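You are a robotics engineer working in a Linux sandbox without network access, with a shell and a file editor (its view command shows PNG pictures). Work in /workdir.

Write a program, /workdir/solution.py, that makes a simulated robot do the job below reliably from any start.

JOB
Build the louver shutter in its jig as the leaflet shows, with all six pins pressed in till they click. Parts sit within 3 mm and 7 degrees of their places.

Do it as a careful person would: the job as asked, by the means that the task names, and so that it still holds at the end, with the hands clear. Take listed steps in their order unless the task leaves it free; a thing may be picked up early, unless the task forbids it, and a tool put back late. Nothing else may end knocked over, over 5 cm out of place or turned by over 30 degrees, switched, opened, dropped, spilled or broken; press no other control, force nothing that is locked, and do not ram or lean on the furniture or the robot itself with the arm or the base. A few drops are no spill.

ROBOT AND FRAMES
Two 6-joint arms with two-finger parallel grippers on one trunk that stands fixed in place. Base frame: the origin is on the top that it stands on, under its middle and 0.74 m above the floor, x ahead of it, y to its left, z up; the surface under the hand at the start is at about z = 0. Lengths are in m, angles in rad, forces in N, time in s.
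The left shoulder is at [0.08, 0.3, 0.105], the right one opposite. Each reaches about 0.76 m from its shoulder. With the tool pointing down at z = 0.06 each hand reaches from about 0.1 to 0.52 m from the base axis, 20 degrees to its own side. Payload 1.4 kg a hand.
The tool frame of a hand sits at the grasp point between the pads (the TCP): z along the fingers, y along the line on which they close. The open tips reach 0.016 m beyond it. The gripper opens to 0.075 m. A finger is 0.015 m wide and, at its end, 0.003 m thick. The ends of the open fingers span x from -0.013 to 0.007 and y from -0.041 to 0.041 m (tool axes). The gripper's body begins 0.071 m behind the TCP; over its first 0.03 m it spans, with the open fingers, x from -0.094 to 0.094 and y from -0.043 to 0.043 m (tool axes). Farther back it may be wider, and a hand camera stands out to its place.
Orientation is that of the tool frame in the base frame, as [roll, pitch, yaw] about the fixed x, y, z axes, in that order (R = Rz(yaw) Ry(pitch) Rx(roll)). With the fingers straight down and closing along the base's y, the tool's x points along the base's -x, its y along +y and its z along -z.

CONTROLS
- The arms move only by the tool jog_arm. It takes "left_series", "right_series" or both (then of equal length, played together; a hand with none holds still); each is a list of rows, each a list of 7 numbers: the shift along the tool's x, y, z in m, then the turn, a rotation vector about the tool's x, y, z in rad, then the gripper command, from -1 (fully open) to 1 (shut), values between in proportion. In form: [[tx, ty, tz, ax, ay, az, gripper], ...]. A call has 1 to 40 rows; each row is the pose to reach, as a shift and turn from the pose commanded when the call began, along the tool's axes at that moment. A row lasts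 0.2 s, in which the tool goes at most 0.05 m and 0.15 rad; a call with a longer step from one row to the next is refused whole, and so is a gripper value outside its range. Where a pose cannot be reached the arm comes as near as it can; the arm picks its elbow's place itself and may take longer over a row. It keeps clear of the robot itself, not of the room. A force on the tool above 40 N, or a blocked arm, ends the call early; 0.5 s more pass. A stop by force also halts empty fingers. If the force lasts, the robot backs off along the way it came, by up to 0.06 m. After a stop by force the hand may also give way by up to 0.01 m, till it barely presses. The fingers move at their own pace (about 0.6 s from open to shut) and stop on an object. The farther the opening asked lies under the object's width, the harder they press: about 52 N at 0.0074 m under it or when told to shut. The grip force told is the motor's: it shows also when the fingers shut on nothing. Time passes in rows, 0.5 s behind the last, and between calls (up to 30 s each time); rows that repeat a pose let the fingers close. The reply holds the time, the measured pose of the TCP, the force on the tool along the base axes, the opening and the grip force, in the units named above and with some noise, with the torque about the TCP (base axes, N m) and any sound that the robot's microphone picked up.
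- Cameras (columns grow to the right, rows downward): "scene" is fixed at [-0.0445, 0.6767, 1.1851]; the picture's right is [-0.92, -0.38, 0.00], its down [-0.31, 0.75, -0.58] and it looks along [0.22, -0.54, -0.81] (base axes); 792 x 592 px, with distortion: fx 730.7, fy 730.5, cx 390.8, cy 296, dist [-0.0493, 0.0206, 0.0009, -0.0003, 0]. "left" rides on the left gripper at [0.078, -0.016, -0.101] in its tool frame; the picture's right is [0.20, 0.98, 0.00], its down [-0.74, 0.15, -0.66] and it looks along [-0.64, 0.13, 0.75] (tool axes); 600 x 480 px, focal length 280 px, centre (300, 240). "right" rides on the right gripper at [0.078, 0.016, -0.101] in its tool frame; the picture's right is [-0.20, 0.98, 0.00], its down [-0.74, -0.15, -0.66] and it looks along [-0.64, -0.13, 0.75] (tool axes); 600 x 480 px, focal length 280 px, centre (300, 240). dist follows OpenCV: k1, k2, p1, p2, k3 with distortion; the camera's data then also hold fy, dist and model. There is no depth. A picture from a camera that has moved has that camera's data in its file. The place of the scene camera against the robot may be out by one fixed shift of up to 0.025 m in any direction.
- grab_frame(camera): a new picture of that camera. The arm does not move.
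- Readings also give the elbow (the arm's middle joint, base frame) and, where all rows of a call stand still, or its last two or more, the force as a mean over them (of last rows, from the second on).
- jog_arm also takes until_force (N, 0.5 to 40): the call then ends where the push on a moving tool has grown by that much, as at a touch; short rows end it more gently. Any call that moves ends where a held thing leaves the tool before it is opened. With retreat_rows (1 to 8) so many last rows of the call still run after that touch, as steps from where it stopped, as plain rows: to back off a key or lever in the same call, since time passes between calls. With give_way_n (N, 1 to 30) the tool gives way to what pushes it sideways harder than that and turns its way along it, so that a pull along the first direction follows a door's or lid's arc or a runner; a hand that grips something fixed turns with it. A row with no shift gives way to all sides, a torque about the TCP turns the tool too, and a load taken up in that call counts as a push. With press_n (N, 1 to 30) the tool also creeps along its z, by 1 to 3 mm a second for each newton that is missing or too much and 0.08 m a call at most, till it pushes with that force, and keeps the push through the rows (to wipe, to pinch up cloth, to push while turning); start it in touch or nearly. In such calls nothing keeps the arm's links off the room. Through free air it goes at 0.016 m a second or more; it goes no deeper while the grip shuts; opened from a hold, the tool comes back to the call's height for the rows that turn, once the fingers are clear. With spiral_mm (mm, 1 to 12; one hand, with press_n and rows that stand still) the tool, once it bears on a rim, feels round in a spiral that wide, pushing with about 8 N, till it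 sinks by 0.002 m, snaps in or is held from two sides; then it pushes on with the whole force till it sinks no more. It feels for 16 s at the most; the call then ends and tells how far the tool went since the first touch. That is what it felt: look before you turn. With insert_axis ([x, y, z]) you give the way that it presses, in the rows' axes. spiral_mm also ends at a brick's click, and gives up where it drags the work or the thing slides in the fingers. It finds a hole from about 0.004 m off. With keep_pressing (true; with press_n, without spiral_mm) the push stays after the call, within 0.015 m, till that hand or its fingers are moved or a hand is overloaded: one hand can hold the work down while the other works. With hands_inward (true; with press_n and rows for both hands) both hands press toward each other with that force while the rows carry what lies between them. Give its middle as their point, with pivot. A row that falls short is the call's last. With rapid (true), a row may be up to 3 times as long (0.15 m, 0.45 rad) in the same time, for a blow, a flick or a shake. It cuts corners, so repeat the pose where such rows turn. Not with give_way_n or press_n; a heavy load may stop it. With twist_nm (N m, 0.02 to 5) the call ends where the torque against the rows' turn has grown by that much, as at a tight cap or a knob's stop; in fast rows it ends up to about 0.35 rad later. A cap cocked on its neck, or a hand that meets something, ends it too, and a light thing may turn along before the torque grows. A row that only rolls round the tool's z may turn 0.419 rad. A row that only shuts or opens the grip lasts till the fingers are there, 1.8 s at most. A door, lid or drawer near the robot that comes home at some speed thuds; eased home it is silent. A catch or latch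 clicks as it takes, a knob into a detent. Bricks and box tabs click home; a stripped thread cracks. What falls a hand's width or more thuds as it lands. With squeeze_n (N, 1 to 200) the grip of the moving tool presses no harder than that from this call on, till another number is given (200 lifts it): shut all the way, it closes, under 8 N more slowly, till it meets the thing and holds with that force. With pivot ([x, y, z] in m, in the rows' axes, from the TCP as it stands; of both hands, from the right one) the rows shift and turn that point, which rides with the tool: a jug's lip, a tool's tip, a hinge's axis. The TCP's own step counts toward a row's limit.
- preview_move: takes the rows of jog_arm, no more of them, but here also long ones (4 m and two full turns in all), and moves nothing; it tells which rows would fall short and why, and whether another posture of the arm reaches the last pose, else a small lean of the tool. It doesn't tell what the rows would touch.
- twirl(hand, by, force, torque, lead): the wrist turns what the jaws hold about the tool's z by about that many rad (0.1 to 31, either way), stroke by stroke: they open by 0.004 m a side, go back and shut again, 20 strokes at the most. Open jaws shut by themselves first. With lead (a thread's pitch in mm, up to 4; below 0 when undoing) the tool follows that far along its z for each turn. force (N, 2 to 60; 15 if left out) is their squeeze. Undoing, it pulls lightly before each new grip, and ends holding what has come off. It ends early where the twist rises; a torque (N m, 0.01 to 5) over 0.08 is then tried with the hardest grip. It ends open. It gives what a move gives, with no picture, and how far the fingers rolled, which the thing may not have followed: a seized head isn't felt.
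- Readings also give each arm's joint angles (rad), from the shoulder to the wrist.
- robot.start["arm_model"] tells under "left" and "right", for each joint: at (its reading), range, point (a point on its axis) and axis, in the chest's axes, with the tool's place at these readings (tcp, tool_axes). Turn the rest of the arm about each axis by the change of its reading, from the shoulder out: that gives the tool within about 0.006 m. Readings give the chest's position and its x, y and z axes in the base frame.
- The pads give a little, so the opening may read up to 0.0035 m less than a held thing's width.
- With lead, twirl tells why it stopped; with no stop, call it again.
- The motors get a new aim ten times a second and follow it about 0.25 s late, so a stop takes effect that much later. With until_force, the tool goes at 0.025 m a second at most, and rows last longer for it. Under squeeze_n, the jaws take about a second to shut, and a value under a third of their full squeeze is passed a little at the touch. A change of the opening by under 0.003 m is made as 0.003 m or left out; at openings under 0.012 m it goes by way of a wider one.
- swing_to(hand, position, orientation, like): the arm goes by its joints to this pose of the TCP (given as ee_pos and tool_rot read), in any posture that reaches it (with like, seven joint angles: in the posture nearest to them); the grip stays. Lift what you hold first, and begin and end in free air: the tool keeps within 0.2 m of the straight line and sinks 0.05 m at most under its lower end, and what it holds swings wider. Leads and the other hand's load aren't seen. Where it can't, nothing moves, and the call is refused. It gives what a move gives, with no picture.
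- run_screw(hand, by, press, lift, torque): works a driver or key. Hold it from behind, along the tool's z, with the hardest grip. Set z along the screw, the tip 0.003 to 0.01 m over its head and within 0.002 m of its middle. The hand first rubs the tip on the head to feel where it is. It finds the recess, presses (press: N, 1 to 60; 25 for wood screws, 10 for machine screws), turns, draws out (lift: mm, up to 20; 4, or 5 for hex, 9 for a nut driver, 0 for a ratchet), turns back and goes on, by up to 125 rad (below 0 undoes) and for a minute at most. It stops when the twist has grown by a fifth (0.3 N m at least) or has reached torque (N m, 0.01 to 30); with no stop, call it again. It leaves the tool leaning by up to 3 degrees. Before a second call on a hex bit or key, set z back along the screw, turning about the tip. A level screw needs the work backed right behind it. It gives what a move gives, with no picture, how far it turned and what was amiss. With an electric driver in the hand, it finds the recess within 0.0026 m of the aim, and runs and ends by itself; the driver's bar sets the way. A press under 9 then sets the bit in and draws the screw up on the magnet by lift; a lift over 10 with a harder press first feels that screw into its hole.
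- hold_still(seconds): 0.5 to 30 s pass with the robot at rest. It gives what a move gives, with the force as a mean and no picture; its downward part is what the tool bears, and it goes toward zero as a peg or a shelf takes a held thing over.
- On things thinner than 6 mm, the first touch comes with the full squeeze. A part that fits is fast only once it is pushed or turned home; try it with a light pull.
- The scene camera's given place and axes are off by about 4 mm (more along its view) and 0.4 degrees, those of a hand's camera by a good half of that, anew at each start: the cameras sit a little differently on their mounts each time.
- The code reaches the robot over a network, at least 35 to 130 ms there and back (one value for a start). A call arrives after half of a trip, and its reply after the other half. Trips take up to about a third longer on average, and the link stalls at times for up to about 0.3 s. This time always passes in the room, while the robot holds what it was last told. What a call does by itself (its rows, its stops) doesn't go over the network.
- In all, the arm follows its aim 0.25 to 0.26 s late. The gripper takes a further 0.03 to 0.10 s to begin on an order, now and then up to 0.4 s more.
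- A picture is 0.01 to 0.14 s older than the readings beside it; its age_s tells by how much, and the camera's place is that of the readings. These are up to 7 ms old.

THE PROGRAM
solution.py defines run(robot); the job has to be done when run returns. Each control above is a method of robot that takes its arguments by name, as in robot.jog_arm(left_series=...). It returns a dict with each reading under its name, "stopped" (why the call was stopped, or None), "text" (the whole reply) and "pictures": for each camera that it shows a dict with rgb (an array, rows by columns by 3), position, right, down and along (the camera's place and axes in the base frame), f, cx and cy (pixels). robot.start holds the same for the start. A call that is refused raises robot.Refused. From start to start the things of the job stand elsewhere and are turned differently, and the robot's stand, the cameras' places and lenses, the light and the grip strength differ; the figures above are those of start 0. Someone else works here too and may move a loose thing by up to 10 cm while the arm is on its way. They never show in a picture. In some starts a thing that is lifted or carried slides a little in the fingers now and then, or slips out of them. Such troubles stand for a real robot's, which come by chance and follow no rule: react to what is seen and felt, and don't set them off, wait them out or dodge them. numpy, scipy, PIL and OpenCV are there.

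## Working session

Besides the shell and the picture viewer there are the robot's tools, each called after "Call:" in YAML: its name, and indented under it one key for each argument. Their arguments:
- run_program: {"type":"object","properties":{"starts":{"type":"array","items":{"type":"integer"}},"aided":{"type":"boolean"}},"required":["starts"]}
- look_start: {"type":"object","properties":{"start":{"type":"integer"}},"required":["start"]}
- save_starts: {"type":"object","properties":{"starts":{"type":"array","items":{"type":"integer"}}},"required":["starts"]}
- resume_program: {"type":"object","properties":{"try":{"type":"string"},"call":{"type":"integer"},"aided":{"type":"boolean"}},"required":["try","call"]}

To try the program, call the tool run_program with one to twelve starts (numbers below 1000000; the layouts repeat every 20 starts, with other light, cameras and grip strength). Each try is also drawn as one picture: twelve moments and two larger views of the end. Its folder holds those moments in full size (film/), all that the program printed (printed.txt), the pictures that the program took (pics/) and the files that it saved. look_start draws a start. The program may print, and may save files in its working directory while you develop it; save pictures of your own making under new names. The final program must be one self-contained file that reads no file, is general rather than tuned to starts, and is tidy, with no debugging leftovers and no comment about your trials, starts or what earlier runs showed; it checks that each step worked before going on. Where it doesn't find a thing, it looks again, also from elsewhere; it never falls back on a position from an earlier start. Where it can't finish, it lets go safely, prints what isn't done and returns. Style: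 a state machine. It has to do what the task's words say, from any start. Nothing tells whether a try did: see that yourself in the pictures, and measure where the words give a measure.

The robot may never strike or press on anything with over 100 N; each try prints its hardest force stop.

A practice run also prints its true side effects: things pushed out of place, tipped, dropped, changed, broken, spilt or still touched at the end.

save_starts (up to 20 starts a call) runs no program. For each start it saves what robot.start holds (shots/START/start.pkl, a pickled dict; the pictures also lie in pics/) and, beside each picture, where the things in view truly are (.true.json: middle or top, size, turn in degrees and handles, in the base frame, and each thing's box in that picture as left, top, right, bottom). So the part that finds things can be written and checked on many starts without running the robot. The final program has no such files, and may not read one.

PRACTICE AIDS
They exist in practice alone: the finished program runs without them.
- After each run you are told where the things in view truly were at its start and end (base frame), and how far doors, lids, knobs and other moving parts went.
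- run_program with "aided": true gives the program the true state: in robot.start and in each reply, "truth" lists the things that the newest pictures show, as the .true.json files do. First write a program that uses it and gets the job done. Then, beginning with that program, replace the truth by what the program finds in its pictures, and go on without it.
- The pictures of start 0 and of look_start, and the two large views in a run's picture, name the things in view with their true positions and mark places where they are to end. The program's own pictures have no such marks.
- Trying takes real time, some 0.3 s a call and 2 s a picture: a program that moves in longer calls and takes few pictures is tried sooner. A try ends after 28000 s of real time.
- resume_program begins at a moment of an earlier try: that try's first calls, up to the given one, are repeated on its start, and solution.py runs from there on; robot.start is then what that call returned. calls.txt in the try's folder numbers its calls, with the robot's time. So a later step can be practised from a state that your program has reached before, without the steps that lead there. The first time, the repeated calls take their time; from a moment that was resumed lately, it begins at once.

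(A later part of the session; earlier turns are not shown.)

```bash
cd /workdir; ls -la . src tmp runs; cat src/a_geometry.py
```

```text
.:
total 36
drwxr-xr-x  8 agent agent 4096 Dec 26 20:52 .
drwxr-xr-x 22 root  root  4096 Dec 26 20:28 ..
drwxr-xr-x  2 agent agent 4096 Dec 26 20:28 pics
drwxr-xr-x  6 agent agent 4096 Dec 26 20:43 runs
drwxr-xr-x 22 agent agent 4096 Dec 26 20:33 shots
-rw-r--r--  1 agent agent 1609 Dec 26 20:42 solution.py
drwxr-xr-x  2 agent agent 4096 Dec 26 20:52 src
drwxr-xr-x  3 agent agent 4096 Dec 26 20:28 start0
drwxr-xr-x  2 agent agent 4096 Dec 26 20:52 tmp

runs:
total 24
drwxr-xr-x 6 agent agent 4096 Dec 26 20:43 .
drwxr-xr-x 8 agent agent 4096 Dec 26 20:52 ..
drwxr-xr-x 3 agent agent 4096 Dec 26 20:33 002_start1
drwxr-xr-x 4 agent agent 4096 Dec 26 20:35 003_start2
drwxr-xr-x 4 agent agent 4096 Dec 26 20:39 004_start2
drwxr-xr-x 4 agent agent 4096 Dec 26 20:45 005_start2

src:
total 24
drwxr-xr-x 2 agent agent  4096 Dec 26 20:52 .
drwxr-xr-x 8 agent agent  4096 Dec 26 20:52 ..
-rw-r--r-- 1 agent agent  4033 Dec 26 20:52 a_geometry.py
-rw-r--r-- 1 agent agent 11576 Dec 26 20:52 c_vision.py

tmp:
total 374044
drwxr-xr-x 2 agent agent      4096 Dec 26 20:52 .
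drwxr-xr-x 8 agent agent      4096 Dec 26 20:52 ..
-rw-r--r-- 1 agent agent   3351284 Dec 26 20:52 a.png
-rw-r--r-- 1 agent agent      2610 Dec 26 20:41 an.py
-rw-r--r-- 1 agent agent   3631991 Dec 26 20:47 b.png
-rw-r--r-- 1 agent agent 163029539 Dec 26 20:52 ba.pkl
-rw-r--r-- 1 agent agent  40621516 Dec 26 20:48 cams.pkl
-rw-r--r-- 1 agent agent       943 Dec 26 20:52 dev.py
-rw-r--r-- 1 agent agent      3480 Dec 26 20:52 jig0.py
-rw-r--r-- 1 agent agent      1848 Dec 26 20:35 kin.py
-rw-r--r-- 1 agent agent       613 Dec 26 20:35 m.py
-rw-r--r-- 1 agent agent      1252 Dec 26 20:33 mont.py
-rw-r--r-- 1 agent agent   2829678 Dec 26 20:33 mont0.png
-rw-r--r-- 1 agent agent   2894560 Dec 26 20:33 mont12.png
-rw-r--r-- 1 agent agent    982445 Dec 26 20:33 mont18.png
-rw-r--r-- 1 agent agent   2558894 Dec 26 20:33 mont6.png
-rw-r--r-- 1 agent agent       302 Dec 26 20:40 t1.py
-rw-r--r-- 1 agent agent      1774 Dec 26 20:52 t10.py
-rw-r--r-- 1 agent agent      2006 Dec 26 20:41 t2.py
-rw-r--r-- 1 agent agent       236 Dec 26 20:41 t3.py
-rw-r--r-- 1 agent agent       769 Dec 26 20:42 t4.py
-rw-r--r-- 1 agent agent      1170 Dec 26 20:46 t5.py
-rw-r--r-- 1 agent agent      1739 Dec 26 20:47 t6.py
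-rw-r--r-- 1 agent agent      2242 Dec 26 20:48 t7.py
-rw-r--r-- 1 agent agent       971 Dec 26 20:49 t8.py
-rw-r--r-- 1 agent agent       860 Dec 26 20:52 t9.py
-rw-r--r-- 1 agent agent 163024351 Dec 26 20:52 views.pkl
-rw-r--r-- 1 agent agent      1150 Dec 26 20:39 z.py
import cv2
import numpy as np
from scipy.ndimage import gaussian_filter1d, maximum_filter1d
from scipy.spatial.transform import Rotation

MM = 0.001
DEG = np.pi / 180
X, Y, Z = np.eye(3)
DOWN = np.diag([-1.0, 1.0, -1.0])


# ---------------------------------------------------------------- rigid motions

def turn(vector):
    return cv2.Rodrigues(np.asarray(vector, float))[0]


def turn_of(matrix):
    return Rotation.from_matrix(matrix).as_rotvec()


def unit(v):
    return v / np.maximum(np.linalg.norm(v, axis=-1, keepdims=True), 1e-12)


def pose(position=(0, 0, 0), rotation=None):
    T = np.eye(4)
    T[:3, 3] = position
    if rotation is not None:
        T[:3, :3] = rotation
    return T


def inverse(T):
    return pose(-T[:3, :3].T @ T[:3, 3], T[:3, :3].T)


def apply(T, points):
    return np.asarray(points) @ T[:3, :3].T + T[:3, 3]


def shifted(T, vector):
    return pose(T[:3, 3] + vector, T[:3, :3])


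def about(point, delta):
    """The motion that turns by delta[3:] about a point and shifts it by delta[:3]."""
    R = turn(delta[3:])
    return pose(point - R @ point + delta[:3], R)


def gap(A, B):
    """Shift and turn that take pose A to pose B."""
    return np.r_[B[:3, 3] - A[:3, 3], turn_of(B[:3, :3] @ A[:3, :3].T)]


def between(A, B, share):
    return about(A[:3, 3], share * gap(A, B)) @ A


def spread(shift, tilt, axes=None):
    """Covariance of a pose from its deviations in mm and degrees along the given axes."""
    C = np.diag(np.r_[np.broadcast_to(shift, 3) * MM, np.broadcast_to(tilt, 3) * DEG] ** 2)
    B = np.kron(np.eye(2), np.eye(3) if axes is None else axes)
    return B @ C @ B.T


def upright(yaw=0.0, pitch=0.0):
    """Fingers down, camera behind them as seen along yaw; pitch swings the fingertips ahead."""
    return turn(yaw * Z) @ turn(-pitch * Y) @ DOWN


# ---------------------------------------------------------------- solids

WOOD, CREAM, GREY, BLUE = range(4)          # in the order of rising blueness


class Shape:
    """Boxes that hide things and points along edges that a camera can find (given in mm)."""

    def __init__(self, material):
        self.material = material
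        self.boxes = np.zeros((0, 2, 3))
        self.edges = np.zeros((0, 5, 3))    # point, direction, the two faces' normals, extras

    def add_edge(self, start, end, face, other_face, recess=False, step=3.0):
        start, end = np.array(start, float), np.array(end, float)
        count = max(int(np.linalg.norm(end - start) / step), 1)
        rows = np.zeros((count, 5, 3))
        rows[:, 0] = (start + np.outer((np.arange(count) + 0.5) / count, end - start)) * MM
        rows[:, 1:4] = unit(end - start), face, other_face
        rows[:, 4, 0], rows[:, 4, 1], rows[:, 4, 2] = recess, np.arange(count), step * MM
        self.edges = np.concatenate([self.edges, rows])
        return self

    def add_box(self, x, y, z, edges=True, top_only=False):
        span = np.sort(np.array([x, y, z], float), axis=1)
        self.boxes = np.concatenate([self.boxes, span.T[None] * MM])
        for axis in range(3 if edges else 0):
            a, b = sorted(((axis + 1) % 3, (axis + 2) % 3))
            for i, j in ((0, 0), (0, 1), (1, 0), (1, 1)):
                if top_only and (b != 2 or j == 0):
                    continue
                ends = np.zeros((2, 3))
                ends[:, axis], ends[:, a], ends[:, b] = span[axis], span[a, i], span[b, j]
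                self.add_edge(*ends, np.eye(3)[b] * (2 * j - 1), np.eye(3)[a] * (2 * i - 1))
        return self

    def add_hole(self, centre, radius, face=Z):
        for angle in np.arange(12) * np.pi / 6:
            out = np.cos(angle) * X + np.sin(angle) * Y
            point, along = np.array(centre) + radius * out, np.cross(Z, out)
            self.add_edge(point - along, point + along, face, -out, recess=True)
        return self


class Body:
    def __init__(self, kind, shape, place=None):
        self.kind, self.shape = kind, shape
        self.pose = np.eye(4) if place is None else place
```

```bash
cd /workdir; cat src/c_vision.py; cat tmp/dev.py; cat tmp/jig0.py; cat tmp/kin.py
```

```text
# ---------------------------------------------------------------- pictures

class View:
    """A picture with the pose of its camera and the mask of what the own hand hides."""

    def __init__(self, picture, camera, hidden=None):
        self.rgb = picture["rgb"].astype(np.float32)
        self.focal, self.centre = picture["f"], np.array([picture["cx"], picture["cy"]])
        self.size = np.array(self.rgb.shape[1::-1])
        self.camera = camera
        self.hidden = np.zeros(self.rgb.shape[:2], bool) if hidden is None else hidden

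    @property
    def eye(self):
        return self.camera[:3, 3]

    def project(self, points):
        q = (np.asarray(points) - self.eye) @ self.camera[:3, :3]
        return q[..., :2] / np.maximum(q[..., 2:], 1e-3) * self.focal + self.centre

    def rays(self, pixels):
        q = (np.asarray(pixels) - self.centre) / self.focal
        return unit(np.concatenate([q, np.ones_like(q[..., :1])], -1) @ self.camera[:3, :3].T)

    def on_level(self, pixels, height):
        rays = self.rays(pixels)
        return self.eye + rays * (height - self.eye[2]) / np.minimum(rays[..., 2:], -1e-3)

    def shows(self, pixels, border=4):
        inside = np.all((pixels >= border) & (pixels < self.size - 1 - border), axis=-1)
        cells = np.clip(pixels + 0.5, 0, self.size - 1).astype(int)
        return inside & ~self.hidden[cells[..., 1], cells[..., 0]]

    def sample(self, image, pixels):
        grid = np.asarray(pixels, np.float32)
        return cv2.remap(image, grid[..., 0], grid[..., 1], cv2.INTER_LINEAR, borderMode=cv2.BORDER_REPLICATE)

    def motion_of(self, points, normals, pivot):
        """Pixels that points travel along picture normals for a shift, and a turn about pivot."""
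        q = (points - self.eye) @ self.camera[:3, :3]
        slope = np.c_[normals, -np.sum(normals * q[:, :2], 1) / q[:, 2]] * self.focal / q[:, 2:]
        slope = slope @ self.camera[:3, :3].T
        return np.c_[slope, np.cross(points - pivot, slope)]


def cast(eye, rays, bodies):
    """Range and material of what each ray meets first; the table is behind everything."""
    reach = np.where(rays[:, 2] < -1e-3, -eye[2] / np.minimum(rays[:, 2], -1e-3), 9.0)
    material = np.full(len(rays), GREY)
    for body in bodies:
        origin = (eye - body.pose[:3, 3]) @ body.pose[:3, :3]
        local = rays @ body.pose[:3, :3]
        rate = (1 / np.where(np.abs(local) < 1e-9, 1e-9, local)).T
        for low, high in body.shape.boxes:
            a, b = (low - origin)[:, None] * rate, (high - origin)[:, None] * rate
            enter, leave = np.minimum(a, b).max(0), np.maximum(a, b).min(0)
            hit = (enter < leave) & (enter > 0) & (enter < reach)
            reach[hit], material[hit] = enter[hit], body.shape.material
    return reach, material


class Outline:
    """Edge points that a view should show: where, which way is across, and what changes there.

    bluer and brighter tell the sign of the change along the normal (0: not known)."""

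    def __init__(self, view, points, directions, inward):
        self.points, self.pixels = points, view.project(points)
        along = unit(view.project(points + 1e-4 * directions) - self.pixels)
        self.normals = np.c_[-along[:, 1], along[:, 0]]
        side = np.sum((view.project(points + 1e-4 * inward) - self.pixels) * self.normals, 1)
        self.normals[side > 0] *= -1
        self.bluer, self.brighter = np.zeros(len(points)), -np.ones(len(points))
        self.source = np.arange(len(points))

    def keep(self, chosen):
        for name, value in vars(self).items():
            setattr(self, name, value[chosen])
        return self


def outline_of(view, bodies, scene):
    """The edges of the bodies that the scene and the hand leave in sight."""
    rows = np.concatenate([np.concatenate([apply(b.pose, b.shape.edges[:, :1]), b.shape.edges[:, 1:4] @ b.pose[:3, :3].T,
                                           b.shape.edges[:, 4:]], 1) for b in bodies])
    own = np.concatenate([np.full(len(b.shape.edges), b.shape.material) for b in bodies])
    points, directions, first, second, extras = rows.transpose(1, 0, 2)
    sight = unit(view.eye - points)
    facing = np.c_[np.sum(first * sight, 1), np.sum(second * sight, 1)]
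    pixels = view.project(points)
    spacing = np.linalg.norm(view.project(points + extras[:, 2:] * directions) - pixels, axis=1)
    stride = np.ceil(4 / np.maximum(spacing, 0.1))
    chosen = np.flatnonzero((facing.max(1) > 0.1) & view.shows(pixels) & (extras[:, 1] % stride == 0) & (spacing > 0.7))
    points, directions, first, second, extras, facing, own = (
        a[chosen] for a in (points, directions, first, second, extras, facing, own))
    crease = facing.min(1) > 0
    swap = np.where(crease, second[:, 2] > first[:, 2], facing[:, 1] > facing[:, 0]) & (extras[:, 0] == 0)
    face, other = np.where(swap[:, None], second, first), np.where(swap[:, None], first, second)
    line = Outline(view, points, directions, -other)
    line.source = chosen
    probes = np.concatenate([line.pixels + step * line.normals for step in (0, -2, 2)])
    reach, material = (a.reshape(3, -1) for a in cast(view.eye, view.rays(probes), scene))
    distance = np.linalg.norm(points - view.eye, axis=1)
    clear = (reach[0] > distance - 1.5 * MM) & ((material[1] == own) | (reach[1] > distance + 3 * MM))
    clear &= (reach[2] > distance - 10 * MM) | (material[2] == own)
    line.bluer = np.where(crease | (extras[:, 0] > 0), 0, np.sign(material[2] - own))
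    lit = face[:, 2] - np.where(crease, other[:, 2], 0) > 0.3
    pale = (own == CREAM) & (material[2] == GREY)
    line.bluer[pale] = 0
    line.brighter = np.where(line.bluer == 0, -1.0, 0.0)
    covered = (extras[:, 0] > 0) & (material[2] == CREAM) & (own != CREAM)
    return line.keep(clear & ~covered & ((line.bluer != 0) | lit))


def edge_peaks(view, line, reach):
    """Strength and exact place of every fitting edge within reach across each outline point."""
    steps = np.arange(-reach - 2, reach + 3)
    across = line.pixels[:, None] + steps[:, None] * line.normals[:, None]
    along = np.c_[line.normals[:, 1], -line.normals[:, 0]][:, None]
    colour = sum(view.sample(view.rgb, across + s * along) for s in (-1.2, 0, 1.2)) / 3
    change = colour[:, 2:] - colour[:, :-2]
    size = np.linalg.norm(change, axis=2)
    tone = np.log(colour + 8)
    tone = tone[:, 2:] - tone[:, :-2]
    blue, bright = tone[..., 2] - tone[..., 0], tone.mean(2)
    fits = np.where(line.bluer[:, None] != 0, 1.5 * blue * line.bluer[:, None],
                    np.where(line.brighter[:, None] != 0, bright * line.brighter[:, None], np.linalg.norm(tone, axis=2) / 2))
    before, here, after = size[:, :-2], size[:, 1:-1], size[:, 2:]
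    fits = np.maximum(fits[:, 1:-1] - 0.025, 0)
    strength = fits / (fits + 0.08) * (here >= before) * (here > after) * view.shows(across[:, 2:-2], 1)
    return strength, steps[2:-2] + 0.5 * (before - after) / np.minimum(before - 2 * here + after, -1e-6)


def best_guess(strength, motion, covariance, start, random):
    """The motion within the covariance that brings most outline points onto edges."""
    reach = strength.shape[1] // 2
    some = random.permutation(len(strength))[:350]
    root = np.linalg.cholesky(covariance + 1e-14 * np.eye(6))
    slopes = motion[some] @ root
    width = np.sqrt(np.mean(np.sum(slopes ** 2, 1)))
    best = np.linalg.solve(root, start)[None]
    scale = 1.3
    while True:
        blur = max(0.3 * width * scale, 0.9)
        table = maximum_filter1d(strength[some], 1 + 2 * int(blur / 2), axis=1)
        table = np.minimum(gaussian_filter1d(table, blur, axis=1) * 2.5 * blur / (1 + 2 * int(blur / 2)), 1)
        table = np.pad(table, ((0, 0), (1, 1)))
        trials = np.concatenate([best, best[random.integers(len(best), size=2500)] + scale * random.normal(size=(2500, 6))])
        cells = np.clip(np.rint(trials @ slopes.T) + reach + 1, 0, 2 * reach + 2).astype(int)
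        score = table[np.arange(len(some)), cells].mean(1) - 0.004 * np.sum(trials ** 2, 1)
        best = trials[np.argsort(-score)[:25]]
        if width * scale < 1.5:
            return root @ best[0]
        scale *= 0.55


def settle_on(strength, offsets, motion, covariance, bias, delta):
    """Robust least squares from a guess; gives the motion, its information and the points' weights."""
    prior = np.linalg.inv(covariance)
    rows = np.arange(len(strength))
    for width in (2.0, 1.5, 1.0, 0.8, 0.8):
        liking = strength * np.exp(-0.5 * ((offsets - (motion @ delta)[:, None]) / (1.5 * width)) ** 2)
        chosen = liking.argmax(1)
        found = offsets[rows, chosen]
        weight = strength[rows, chosen] / (1 + ((found - motion @ delta) / width) ** 2) ** 2
        information = motion.T @ (motion * weight[:, None])
        delta = np.linalg.solve(information + prior, motion.T @ (weight * found) - prior @ bias)
    return delta, information, weight


class Match:
    """Result of laying an outline on a picture."""

    def __init__(self, motion=None, information=None, weight=np.zeros(0), line=None):
        self.motion = np.eye(4) if motion is None else motion
        self.information = np.zeros((6, 6)) if information is None else information
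        self.weight, self.line = weight, line
        self.count = int(np.sum(weight > 0.15))
        self.share = self.count / max(len(weight), 1)


def align(view, trace, covariance, pivot):
    """The rigid motion that brings an outline onto the picture; trace(motion) draws the outline."""
    random = np.random.default_rng(0)
    total, match = np.zeros(6), Match()
    for stage in range(3):
        line = trace(about(pivot, total))
        if len(line.points) < 6:
            return Match()
        motion = view.motion_of(line.points, line.normals, pivot + total[:3])
        width = np.percentile(np.sqrt(np.sum(motion @ covariance * motion, 1)), 85)
        searching = stage == 0 or stage == 1 and width > 8
        reach = int(np.clip(3 * width / (1 + 3 * stage), 5, 70)) if searching else 4
        strength, offsets = edge_peaks(view, line, reach)
        delta = best_guess(strength, motion, covariance / (1 + 15 * stage), np.zeros(6), random) if searching else np.zeros(6)
        delta, information, weight = settle_on(strength, offsets, motion, covariance, total, delta)
        total = np.r_[total[:3] + delta[:3], turn_of(turn(delta[3:]) @ turn(total[3:]))]
        match = Match(about(pivot, total), information, weight, line)
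    return match


def moved(bodies, motion):
    return [Body(b.kind, b.shape, motion @ b.pose) for b in bodies]


def locate_camera(view, landmarks, others, carried, covariance):
    """Corrects the view's camera by the landmarks; what is carried rides with the camera."""
    start, eye = view.camera, view.eye.copy()

    def trace(motion):
        view.camera = inverse(motion) @ start
        line = outline_of(view, landmarks, landmarks + others + moved(carried, inverse(motion)))
        line.points = apply(motion, line.points)
        view.camera = start
        return line

    match = align(view, trace, covariance, eye)
    view.camera = inverse(match.motion) @ start
    return match


def locate_body(view, body, others, covariance, pivot=None):
    """Finds a body near its believed pose; the match's motion takes it to where it is."""
    def trace(motion):
        shown = moved([body], motion)
        return outline_of(view, shown, shown + others)

    return align(view, trace, covariance, body.pose[:3, 3] if pivot is None else pivot)
import sys,glob,pickle,time
sys.path[:0]=['/workdir/src','/workdir/tmp']
for f in sorted(glob.glob('/workdir/src/[a-y]_*.py')): exec(compile(open(f).read(),f,'exec'))
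np.set_printoptions(precision=3,suppress=True,linewidth=200)
def draw(view,lines,sc=2):
    im=cv2.resize(view.rgb[:,:,::-1].astype(np.uint8),None,fx=sc,fy=sc,interpolation=cv2.INTER_CUBIC)
    e=cv2.resize(cv2.morphologyEx(view.hidden.astype(np.uint8),cv2.MORPH_GRADIENT,np.ones((2,2))),None,fx=sc,fy=sc); im[e>0]=(0,200,200)
    for m in lines:
        if m.line is None: continue
        for p,w in zip(m.line.pixels,m.weight):
            cv2.circle(im,tuple(int(v) for v in ((p+.5)*sc-.5)*8),8,(0,255,0) if w>0.15 else (0,0,255),-1,cv2.LINE_AA,3)
    return im[::-1,::-1].copy()
def tile(ims,cols,out):
    ims=list(ims)
    while len(ims)%cols: ims.append(np.zeros_like(ims[0]))
    cv2.imwrite(out,np.vstack([np.hstack(ims[i:i+cols]) for i in range(0,len(ims),cols)]))
from a_geometry import *
D0=dict(board_x0=-124,board_x1=241,board_y=452,board_z=12,fw=100,fl=185,ft=41.5,fi=68,slot_x=77,pocket=14.3,pocket_x=77,pocket_z=15,
 end_y=155,end_z=44,end_x=68,hx=84,hy=170,hr=3.1,lipL=128.5,lipR=-42,pitch=24.5,
 bx=162,by=-320,bw=45,bl=75,bz=28,bhx=25,bhy=50,bhr=3.3,rack_x=55,rack_w=8,rack_y0=227.5,rack_y1=432.5,rack_z=23,
 slat_l=76,slat_t=2.5,slat_h=15.5,slat_z=27.5,rail_l=76,rail_w=14,rail_h=13,rail_z=35,strip_l=185,strip_w=16,strip_h=3.5,strip_z=27.5,strip_hr=3.3,
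 stop_z=26,stop_x0=101,stop_x1=115,stop_y0=105,stop_y1=155,estop_y0=186,estop_y1=200,estop_x0=49,estop_x1=89,
 rsup_y=50,rsup_w=5,rsup_x=25,rsup_z=22,ssup_y=120,ssup_w=5,ssup_x0=126,ssup_x1=232,ssup_z=24,rail_x=162,rail_y=320,s1x=147,s2x=211,slat_x=0)
def build(D):
    globals().update(D)
    wood=Shape(WOOD).add_box((board_x0,board_x1),(-board_y,board_y),(0,board_z),top_only=True)
    wood.add_box((bx-bw,bx+bw),(by-bl,by+bl),(board_z,bz),top_only=True)
    frame=Shape(BLUE)
    for s in (-1,1):
        for k in (-1,0,1): wood.add_hole((bx+s*bhx,by+k*bhy,bz),bhr); frame.add_hole((s*hx,k*hy,ft),hr)
        wood.add_box((rail_x-rsup_x,rail_x+rsup_x),(rail_y+s*rsup_y-rsup_w,rail_y+s*rsup_y+rsup_w),(board_z,rsup_z),top_only=True)
        wood.add_box((ssup_x0,ssup_x1),(s*ssup_y-ssup_w,s*ssup_y+ssup_w),(board_z,ssup_z),top_only=True)
        for t in (-1,1):
            wood.add_box((t*rack_x-rack_w,t*rack_x+rack_w),(s*rack_y0,s*rack_y1),(board_z,rack_z),top_only=True)
            wood.add_box((t*stop_x0,t*stop_x1),(s*stop_y0,s*stop_y1),(board_z,stop_z),top_only=True)
            wood.add_box((t*estop_x0,t*estop_x1),(s*estop_y0,s*estop_y1),(board_z,stop_z),top_only=True)
            frame.add_edge((s*fi,t*fl,ft),(s*fw,t*fl,ft),Z,t*Y)
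            frame.add_edge((s*fi,t*pocket,ft),(s*pocket_x,t*pocket,ft),Z,-t*Y,recess=True)
            frame.add_edge((s*fw,t*fl,board_z),(s*fw,t*fl,ft),s*X,t*Y)
            frame.add_edge((-end_x,s*(end_y,fl)[t>0],end_z),(end_x,s*(end_y,fl)[t>0],end_z),Z,s*t*Y)
            frame.add_edge((-fi,s*(end_y,fl)[t>0],board_z),(fi,s*(end_y,fl)[t>0],board_z),-Z,s*t*Y)
        frame.add_box((s*fi,s*fw),(-fl,fl),(board_z,ft),edges=False).add_box((-end_x,end_x),(s*end_y,s*fl),(board_z,end_z),edges=False)
        frame.add_edge((s*fw,-fl,ft),(s*fw,fl,ft),Z,s*X).add_edge((s*fw,-fl,board_z),(s*fw,fl,board_z),-Z,s*X).add_edge((s*fi,-end_y,board_z),(s*fi,end_y,board_z),-Z,-s*X)
        frame.add_edge((s*pocket_x,-pocket,ft),(s*pocket_x,pocket,ft),Z,-s*X,recess=True)
        lips=[l-pitch*k for l in (lipL,lipR) for k in range(5)]
        for i,lip in enumerate(lips):
            frame.add_edge((s*fi,lip,ft),(s*slot_x,lip,ft),Z,-Y,recess=True,step=2.5).add_edge((s*slot_x,lip,ft),(s*slot_x,lip-7,ft),Z,-s*X,recess=True)
            frame.add_edge((s*fi,lip+1,ft),(s*fi,lip+(10,25)[i%5==0],ft),Z,-s*X,step=2.5)
    B=[Body('jig',wood),Body('frame',frame)]
    slat=Shape(CREAM).add_box((-slat_l,slat_l),(-slat_t,slat_t),(-slat_h,slat_h))
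    B+=[Body('slat',slat,pose(np.array([slat_x,s*(250+40*k),slat_z])*MM)) for s in (-1,1) for k in range(5)]
    B.append(Body('rail',Shape(BLUE).add_box((-rail_w,rail_w),(-rail_l,rail_l),(-rail_h,rail_h)),pose(np.array([rail_x,rail_y,rail_z])*MM)))
    strip=Shape(BLUE).add_box((-strip_w,strip_w),(-strip_l,strip_l),(-strip_h,strip_h))
    for k in (-1,0,1): strip.add_hole((0,k*hy,strip_h),strip_hr)
    B+=[Body('strip',strip,pose(np.array([x,0,strip_z])*MM)) for x in (s1x,s2x)]
    return B
import numpy as np, pickle
from scipy.spatial.transform import Rotation as Rot
def rotv(v): return Rot.from_rotvec(v).as_matrix()
DOWN=np.diag([-1.,1,-1])
def ori(yaw=0,pitch=0,roll=0):
    return rotv([0,0,yaw])@rotv([0,pitch,0])@rotv([roll,0,0])@DOWN
class Kin:
    def __init__(s,m,chest=(0,0,0.105)):
        idx=[0,1,3,4,5,6]
        s.q0=np.array(m['at'])[idx]; s.rng=np.array(m['range'])[idx]
        s.pt=np.array(m['point'])[idx]+chest; s.ax=np.array(m['axis'])[idx]; s.ax/=np.linalg.norm(s.ax,axis=1)[:,None]
        s.tcp=np.array(m['tcp'])+chest; s.R0=Rot.from_matrix(np.array(m['tool_axes']).T).as_matrix()
    def fk(s,q):
        R=np.eye(3); t=np.zeros(3); P=[];A=[]
        for i in range(6):
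            P.append(R@s.pt[i]+t); A.append(R@s.ax[i])
            Ri=rotv(s.ax[i]*(q[i]-s.q0[i])); t=R@(s.pt[i]-Ri@s.pt[i])+t; R=R@Ri
        p=R@s.tcp+t; P=np.array(P);A=np.array(A)
        J=np.vstack([np.cross(A,p-P).T,A.T])
        return p,R@s.R0,J,P
    def ik(s,p,R,q=None):
        q=(s.q0 if q is None else q).copy()
        for it in range(60):
            pp,RR,J,_=s.fk(q)
            e=np.r_[p-pp,Rot.from_matrix(R@RR.T).as_rotvec()]
            if np.abs(e).max()<1e-5: break
            dq=np.linalg.solve(J.T@J+1e-4*np.eye(6),J.T@e)
            q+=dq*min(1,0.4/np.abs(dq).max())
        ok=np.abs(e).max()<1e-3
        return q,(np.minimum(q-s.rng[:,0],s.rng[:,1]-q).min() if ok else -9)
if __name__=='__main__':
    st=pickle.load(open('shots/2/start.pkl','rb'))
    K=Kin(st['arm_model']['right']); np.set_printoptions(precision=3,suppress=True,linewidth=200)
    print(K.pt,K.ax,K.q0)
    for z in (0.03,0.06,0.1,0.14,0.18):
        print('z',z)
        for pitch in (0.8,0.5,0.25,0,-0.3,-0.8):
            print(' pitch',pitch,np.array([K.ik(np.array([x,-0.3,z]),ori(0,pitch))[1] for x in np.arange(0.15,0.7,0.05)]))
```

View /workdir/start0/pics/000_scene.png

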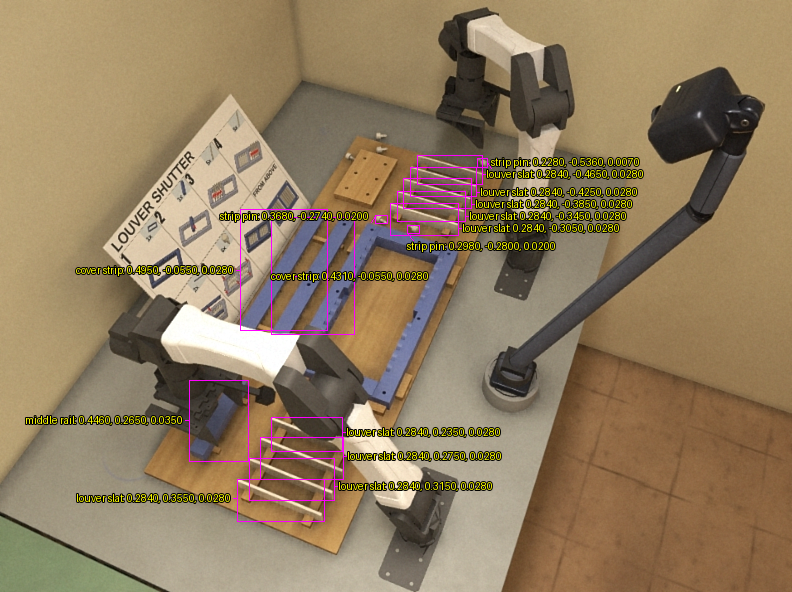

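```bash
cd /workdir; cat solution.py; cat tmp/m.py tmp/z.py; cat tmp/t10.py; ls runs/00[345]*/ runs/005_start2/pics | head -120; python -c "
import pickle,numpy as np
st=pickle.load(open('shots/2/start.pkl','rb'))
print(st.keys()); print(st['arm_model']); print({k:v for k,v in st['pictures']['left'].items() if k!='rgb'})
"
```

```text
import numpy as np, pickle, time
from scipy.spatial.transform import Rotation as Rot

def rotv(v): return Rot.from_rotvec(v).as_matrix()
DOWN=np.diag([-1.,1,-1])
def ori(yaw=0,pitch=0,roll=0):
    return rotv([0,0,yaw])@rotv([0,pitch,0])@rotv([roll,0,0])@DOWN

def run(robot):
    log=[]
    def swing(h,p,R):
        try:
            return robot.swing_to(hand=h,position=list(map(float,p)),orientation=list(map(float,Rot.from_matrix(R).as_euler('xyz'))))
        except robot.Refused as e:
            print('refused',h,p,e)
    def jog(h,rows,tag,pic=True,cam=None):
        t=time.time()
        r=robot.jog_arm(**{h+'_series':rows})
        g=robot.grab_frame(camera=cam or h) if pic else None
        log.append((tag,h,rows,r,g))
    y0=0.045
    swing('left',[0.33,y0+0.1,0.10],ori())
    jog('left',[[0,0,0,0,0,0,-1]],'A')
    for ax in (1,2,0):
        for s in [1]*4+[-1]*8+[1]*4:
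            row=[0,0,0,0,0,0,-1]; row[ax]=0.0015*s
            jog('left',[row],'A')
    for g in (-1,-0.5,0,0.25,0.6,0.85,1):
        jog('left',[[0,0,0,0,0,0,g]]*3,'C')
    jog('left',[[0,0,0,0,0,0,-1]]*3,'C',False)
    swing('left',[0.33,0.3,0.13],ori())
    swing('right',[0.33,y0-0.1,0.10],ori())
    for g in (-1,-0.5,0,0.25,0.6,0.85,1):
        jog('right',[[0,0,0,0,0,0,g]]*3,'C')
    jog('right',[[0,0,0,0,0,0,0.6]]*3,'C',False)
    swing('right',[0.33,-0.1,0.13],ori())
    swing('left',[0.30,0.12,0.16],ori(-1.57,-0.6))
    for yaw in (0,0.78,1.57,2.4,-0.78):
        swing('right',[0.33,-0.1,0.12],ori(yaw))
        jog('right',[[0,0,0,0,0,0,0.6]],'B',cam='left')
    pickle.dump(log,open('log.pkl','wb'))
import sys, cv2, numpy as np
# usage: m.py out scale cols rot files...
out=sys.argv[1]; sc=float(sys.argv[2]); cols=int(sys.argv[3]); rot=int(sys.argv[4])
ims=[]
for f in sys.argv[5:]:
    im=cv2.imread(f)
    if rot and 'scene' not in f: im=im[::-1,::-1].copy()
    if ims or True: im=cv2.resize(im,(int(600*sc),int(480*sc)),interpolation=cv2.INTER_CUBIC if sc>1 else cv2.INTER_AREA)
    cv2.putText(im,f.split('/')[-1][:-4],(5,15),0,0.5,(0,255,0),1)
    ims.append(im)
while len(ims)%cols: ims.append(np.zeros_like(ims[0]))
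cv2.imwrite(out,np.vstack([np.hstack(ims[i:i+cols]) for i in range(0,len(ims),cols)]))
import sys, cv2, numpy as np
# usage: z.py out scale cols  file:x0,y0,x1,y1 ...   (coords in the 180-rotated picture; grid ticks in those coords)
out=sys.argv[1]; sc=float(sys.argv[2]); cols=int(sys.argv[3]); ims=[]
for a in sys.argv[4:]:
    f,b=a.split(':'); x0,y0,x1,y1=map(int,b.split(','))
    im=cv2.imread(f)
    if 'scene' not in f and 'film' not in f: im=im[::-1,::-1]
    im=cv2.resize(im[y0:y1,x0:x1],None,fx=sc,fy=sc,interpolation=cv2.INTER_CUBIC)
    im=(255*(im/255.)**0.75).astype(np.uint8)
    for x in range((x0//20+1)*20,x1,20): cv2.putText(im,str(x),(int((x-x0+.5)*sc),12),0,0.35,(0,255,0),1); cv2.line(im,(int((x-x0+.5)*sc),0),(int((x-x0+.5)*sc),16),(0,255,0))
    for y in range((y0//20+1)*20,y1,20): cv2.putText(im,str(y),(2,int((y-y0+.5)*sc)),0,0.35,(0,255,0),1); cv2.line(im,(0,int((y-y0+.5)*sc)),(10,int((y-y0+.5)*sc)),(0,255,0))
    ims.append(im)
H=max(i.shape[0] for i in ims); W=max(i.shape[1] for i in ims)
ims=[np.pad(i,((0,H-i.shape[0]),(0,W-i.shape[1]),(0,0))) for i in ims]
while len(ims)%cols: ims.append(np.zeros_like(ims[0]))
cv2.imwrite(out,np.vstack([np.hstack(ims[i:i+cols]) for i in range(0,len(ims),cols)]))
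from dev import *
import jig0
V=pickle.load(open('views.pkl','rb'))
D=dict(jig0.D0); D.update(board_x0=-119,stop_y0=110,stop_y1=160,estop_x0=54,estop_x1=94,rack_y0=230,rack_y1=430,rack_z=24,board_y=450)
r=np.random.default_rng(1); D={k:v+r.uniform(0.002,0.004) for k,v in D.items()}
names=list(D); P0=np.array([D[k] for k in names])
sig=np.array([dict(board_z=0.02,strip_l=0.05,s1x=0.2,s2x=0.2,slat_x=0.1,rail_x=0.2,rail_y=0.2,strip_z=0.2,slat_z=0.2,rail_z=0.2).get(k,4) for k in names])
def pts(D):
    B=jig0.build(D); return np.concatenate([apply(b.pose,b.shape.edges[:,0]) for b in B]),B
for it,(reach,width) in enumerate([(10,4),(10,3),(8,2),(6,1.5),(4,1),(4,0.7),(4,0.6),(4,0.5)]):
    p0,B=pts(D); dP=np.stack([(pts({**D,k:D[k]+1e-5})[0]-p0)/1e-5 for k in names],-1)
    n=len(names); H=np.diag(1/sig**2); g=-(np.array([D[k] for k in names])-P0)/sig**2; keep=[]; cnt=[]
    for h,v in V:
        line=outline_of(v,B,B); S,off=edge_peaks(v,line,reach)
        k=(S*np.exp(-0.5*(off/(1.5*width))**2)).argmax(1); rows=np.arange(len(k)); f=off[rows,k]; w=S[rows,k]/(1+(f/width)**2)**2
        J=v.motion_of(line.points,line.normals,v.eye); A=np.einsum('ni,nik->nk',J[:,:3],dP[line.source])
        Hc=J.T@(J*w[:,None])+np.linalg.inv(spread(5,2)); Hx=J.T@(A*w[:,None]); gc=J.T@(w*f)
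        H+=A.T@(A*w[:,None])-Hx.T@np.linalg.solve(Hc,Hx); g+=A.T@(w*f)-Hx.T@np.linalg.solve(Hc,gc); keep.append((Hc,Hx,gc)); cnt.append((np.mean((np.abs(f)<0.7)&(S[rows,k]>0.1)),np.median(np.abs(f))))
    d=np.linalg.solve(H,g)
    for k,x in zip(names,d): D[k]+=x
    for (h,v),(Hc,Hx,gc) in zip(V,keep): v.camera=inverse(about(v.eye,np.linalg.solve(Hc,gc-Hx@d)))@v.camera
    print(np.mean(cnt,0))
print({k:round(float(v),2) for k,v in D.items()})
pickle.dump((D,V),open('ba.pkl','wb'))
runs/003_start2/:
calls.txt
film
film.png
log.pkl
pics
printed.txt
solution.py

runs/004_start2/:
calls.txt
film
film.png
log.pkl
pics
printed.txt
solution.py

runs/005_start2/:
calls.txt
film
film.png
log.pkl
pics
printed.txt
solution.py

runs/005_start2/pics:
000_left.json
000_left.png
000_right.json
000_right.png
000_scene.json
000_scene.png
003_left.json
003_left.png
005_left.json
005_left.png
007_left.json
007_left.png
009_left.json
009_left.png
012_left.json
012_left.png
014_left.json
014_left.png
016_left.json
016_left.png
018_left.json
018_left.png
020_left.json
020_left.png
023_left.json
023_left.png
025_left.json
025_left.png
027_left.json
027_left.png
029_left.json
029_left.png
031_left.json
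031_left.png
033_left.json
033_left.png
036_left.json
036_left.png
038_left.json
038_left.png
040_left.json
040_left.png
042_left.json
042_left.png
044_left.json
044_left.png
046_left.json
046_left.png
049_left.json
049_left.png
051_left.json
051_left.png
053_left.json
053_left.png
055_left.json
055_left.png
057_left.json
057_left.png
059_left.json
059_left.png
062_left.json
062_left.png
064_left.json
064_left.png
066_left.json
066_left.png
068_left.json
068_left.png
070_left.json
070_left.png
072_left.json
072_left.png
075_left.json
075_left.png
077_left.json
077_left.png
079_left.json
079_left.png
081_left.json
081_left.png
083_left.json
083_left.png
086_left.json
086_left.png
088_left.json
088_left.png
090_left.json
090_left.png
092_left.json
092_left.png
094_left.json
094_left.png
dict_keys(['stopped', 'text', 't', 'left_ee_pos', 'left_tool_rot', 'left_wrist_force', 'left_wrist_torque', 'left_opening', 'left_grasp_force', 'left_joint angles', 'left_elbow', 'right_ee_pos', 'right_tool_rot', 'right_wrist_force', 'right_wrist_torque', 'right_opening', 'right_grasp_force', 'right_joint angles', 'right_elbow', 'chest position', 'chest axes', 'pictures', 'arm_model'])
{'left': {'at': [0.00524, 0.43633, 0.0, 1.25018, 1.4474, 1.56347, 0.01204], 'range': [[-2.58309, 3.01942], [-1.53589, 2.05949], [0.0, 0.0], [0.03491, 3.05433], [-1.53589, 1.53589], [0.03491, 3.10669], [-2.05949, 2.05949]], 'point': [[0.06, 0.3, -0.0409], [0.08, 0.2999, 0.0], [0.08, 0.2999, 0.0], [0.1916, 0.2993, 0.2393], [0.4418, 0.298, 0.2706], [0.4819, 0.2978, 0.197], [0.4427, 0.2978, 0.1614]], 'axis': [[0.0, 0.0, -1.0], [0.0052, 1.0, 0.0], [0.0, 0.0, 0.0], [0.0052, 1.0, 0.0], [0.0052, 1.0, 0.0], [1.0, -0.0052, 0.0078], [-0.0078, 0.0075, 0.9999]], 'slides': [False, False, False, False, False, False, False],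 'tcp': [0.3997, 0.2965, 0.03], 'tool_axes': [[-0.9999, -0.0068, -0.0077], [-0.0068, 1.0, -0.0075], [0.0078, -0.0075, -0.9999]]}, 'right': {'at': [0.00401, 0.43441, 0.0, 1.27025, 1.4289, 1.56364, -0.00471], 'range': [[-2.58309, 3.01942], [-1.53589, 2.05949], [0.0, 0.0], [0.03491, 3.05433], [-1.53589, 1.53589], [0.03491, 3.10669], [-2.05949, 2.05949]], 'point': [[0.06, -0.3, -0.0409], [0.08, -0.2999, 0.0], [0.08, -0.2999, 0.0], [0.1911, -0.2994, 0.2395], [0.4419, -0.2984, 0.2663], [0.482, -0.2983, 0.1926], [0.4428, -0.2982, 0.157]], 'axis': [[0.0, 0.0, 1.0], [-0.004, 1.0, 0.0], [0.0, 0.0, 0.0], [-0.004, 1.0, 0.0], [-0.004, 1.0, 0.0], [-1.0, -0.004, -0.0082], [0.0081, 0.0071, -0.9999]], 'slides': [False, False, False, False, False, False, False], 'tcp': [0.3999, -0.2977, 0.0257], 'tool_axes': [[-0.9999, -0.0088, -0.0082], [-0.0088, 0.9999, 0.0071], [0.0081, 0.0071, -0.9999]]}}
{'position': array([0.321 , 0.2807, 0.2358]), 'right': array([-0.209 ,  0.9779, -0.009 ]), 'down': array([0.733 , 0.1628, 0.6605]), 'along': array([ 0.6474,  0.1315, -0.7507]), 'f': 279.8, 'cx': 300.0, 'cy': 240.0, 'age_s': 0.017}
```

```bash
cd /workdir; python tmp/m.py tmp/a.png 1 3 0 shots/2/pics/*left.png shots/2/pics/*right.png shots/0/pics/*right.png shots/6/pics/*left.png shots/6/pics/*right.png shots/7/pics/*left.png; ls shots/2/pics
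```

```text
000_left.json
000_left.png
000_left.true.json
000_right.json
000_right.png
000_right.true.json
000_scene.json
000_scene.png
000_scene.true.json
```

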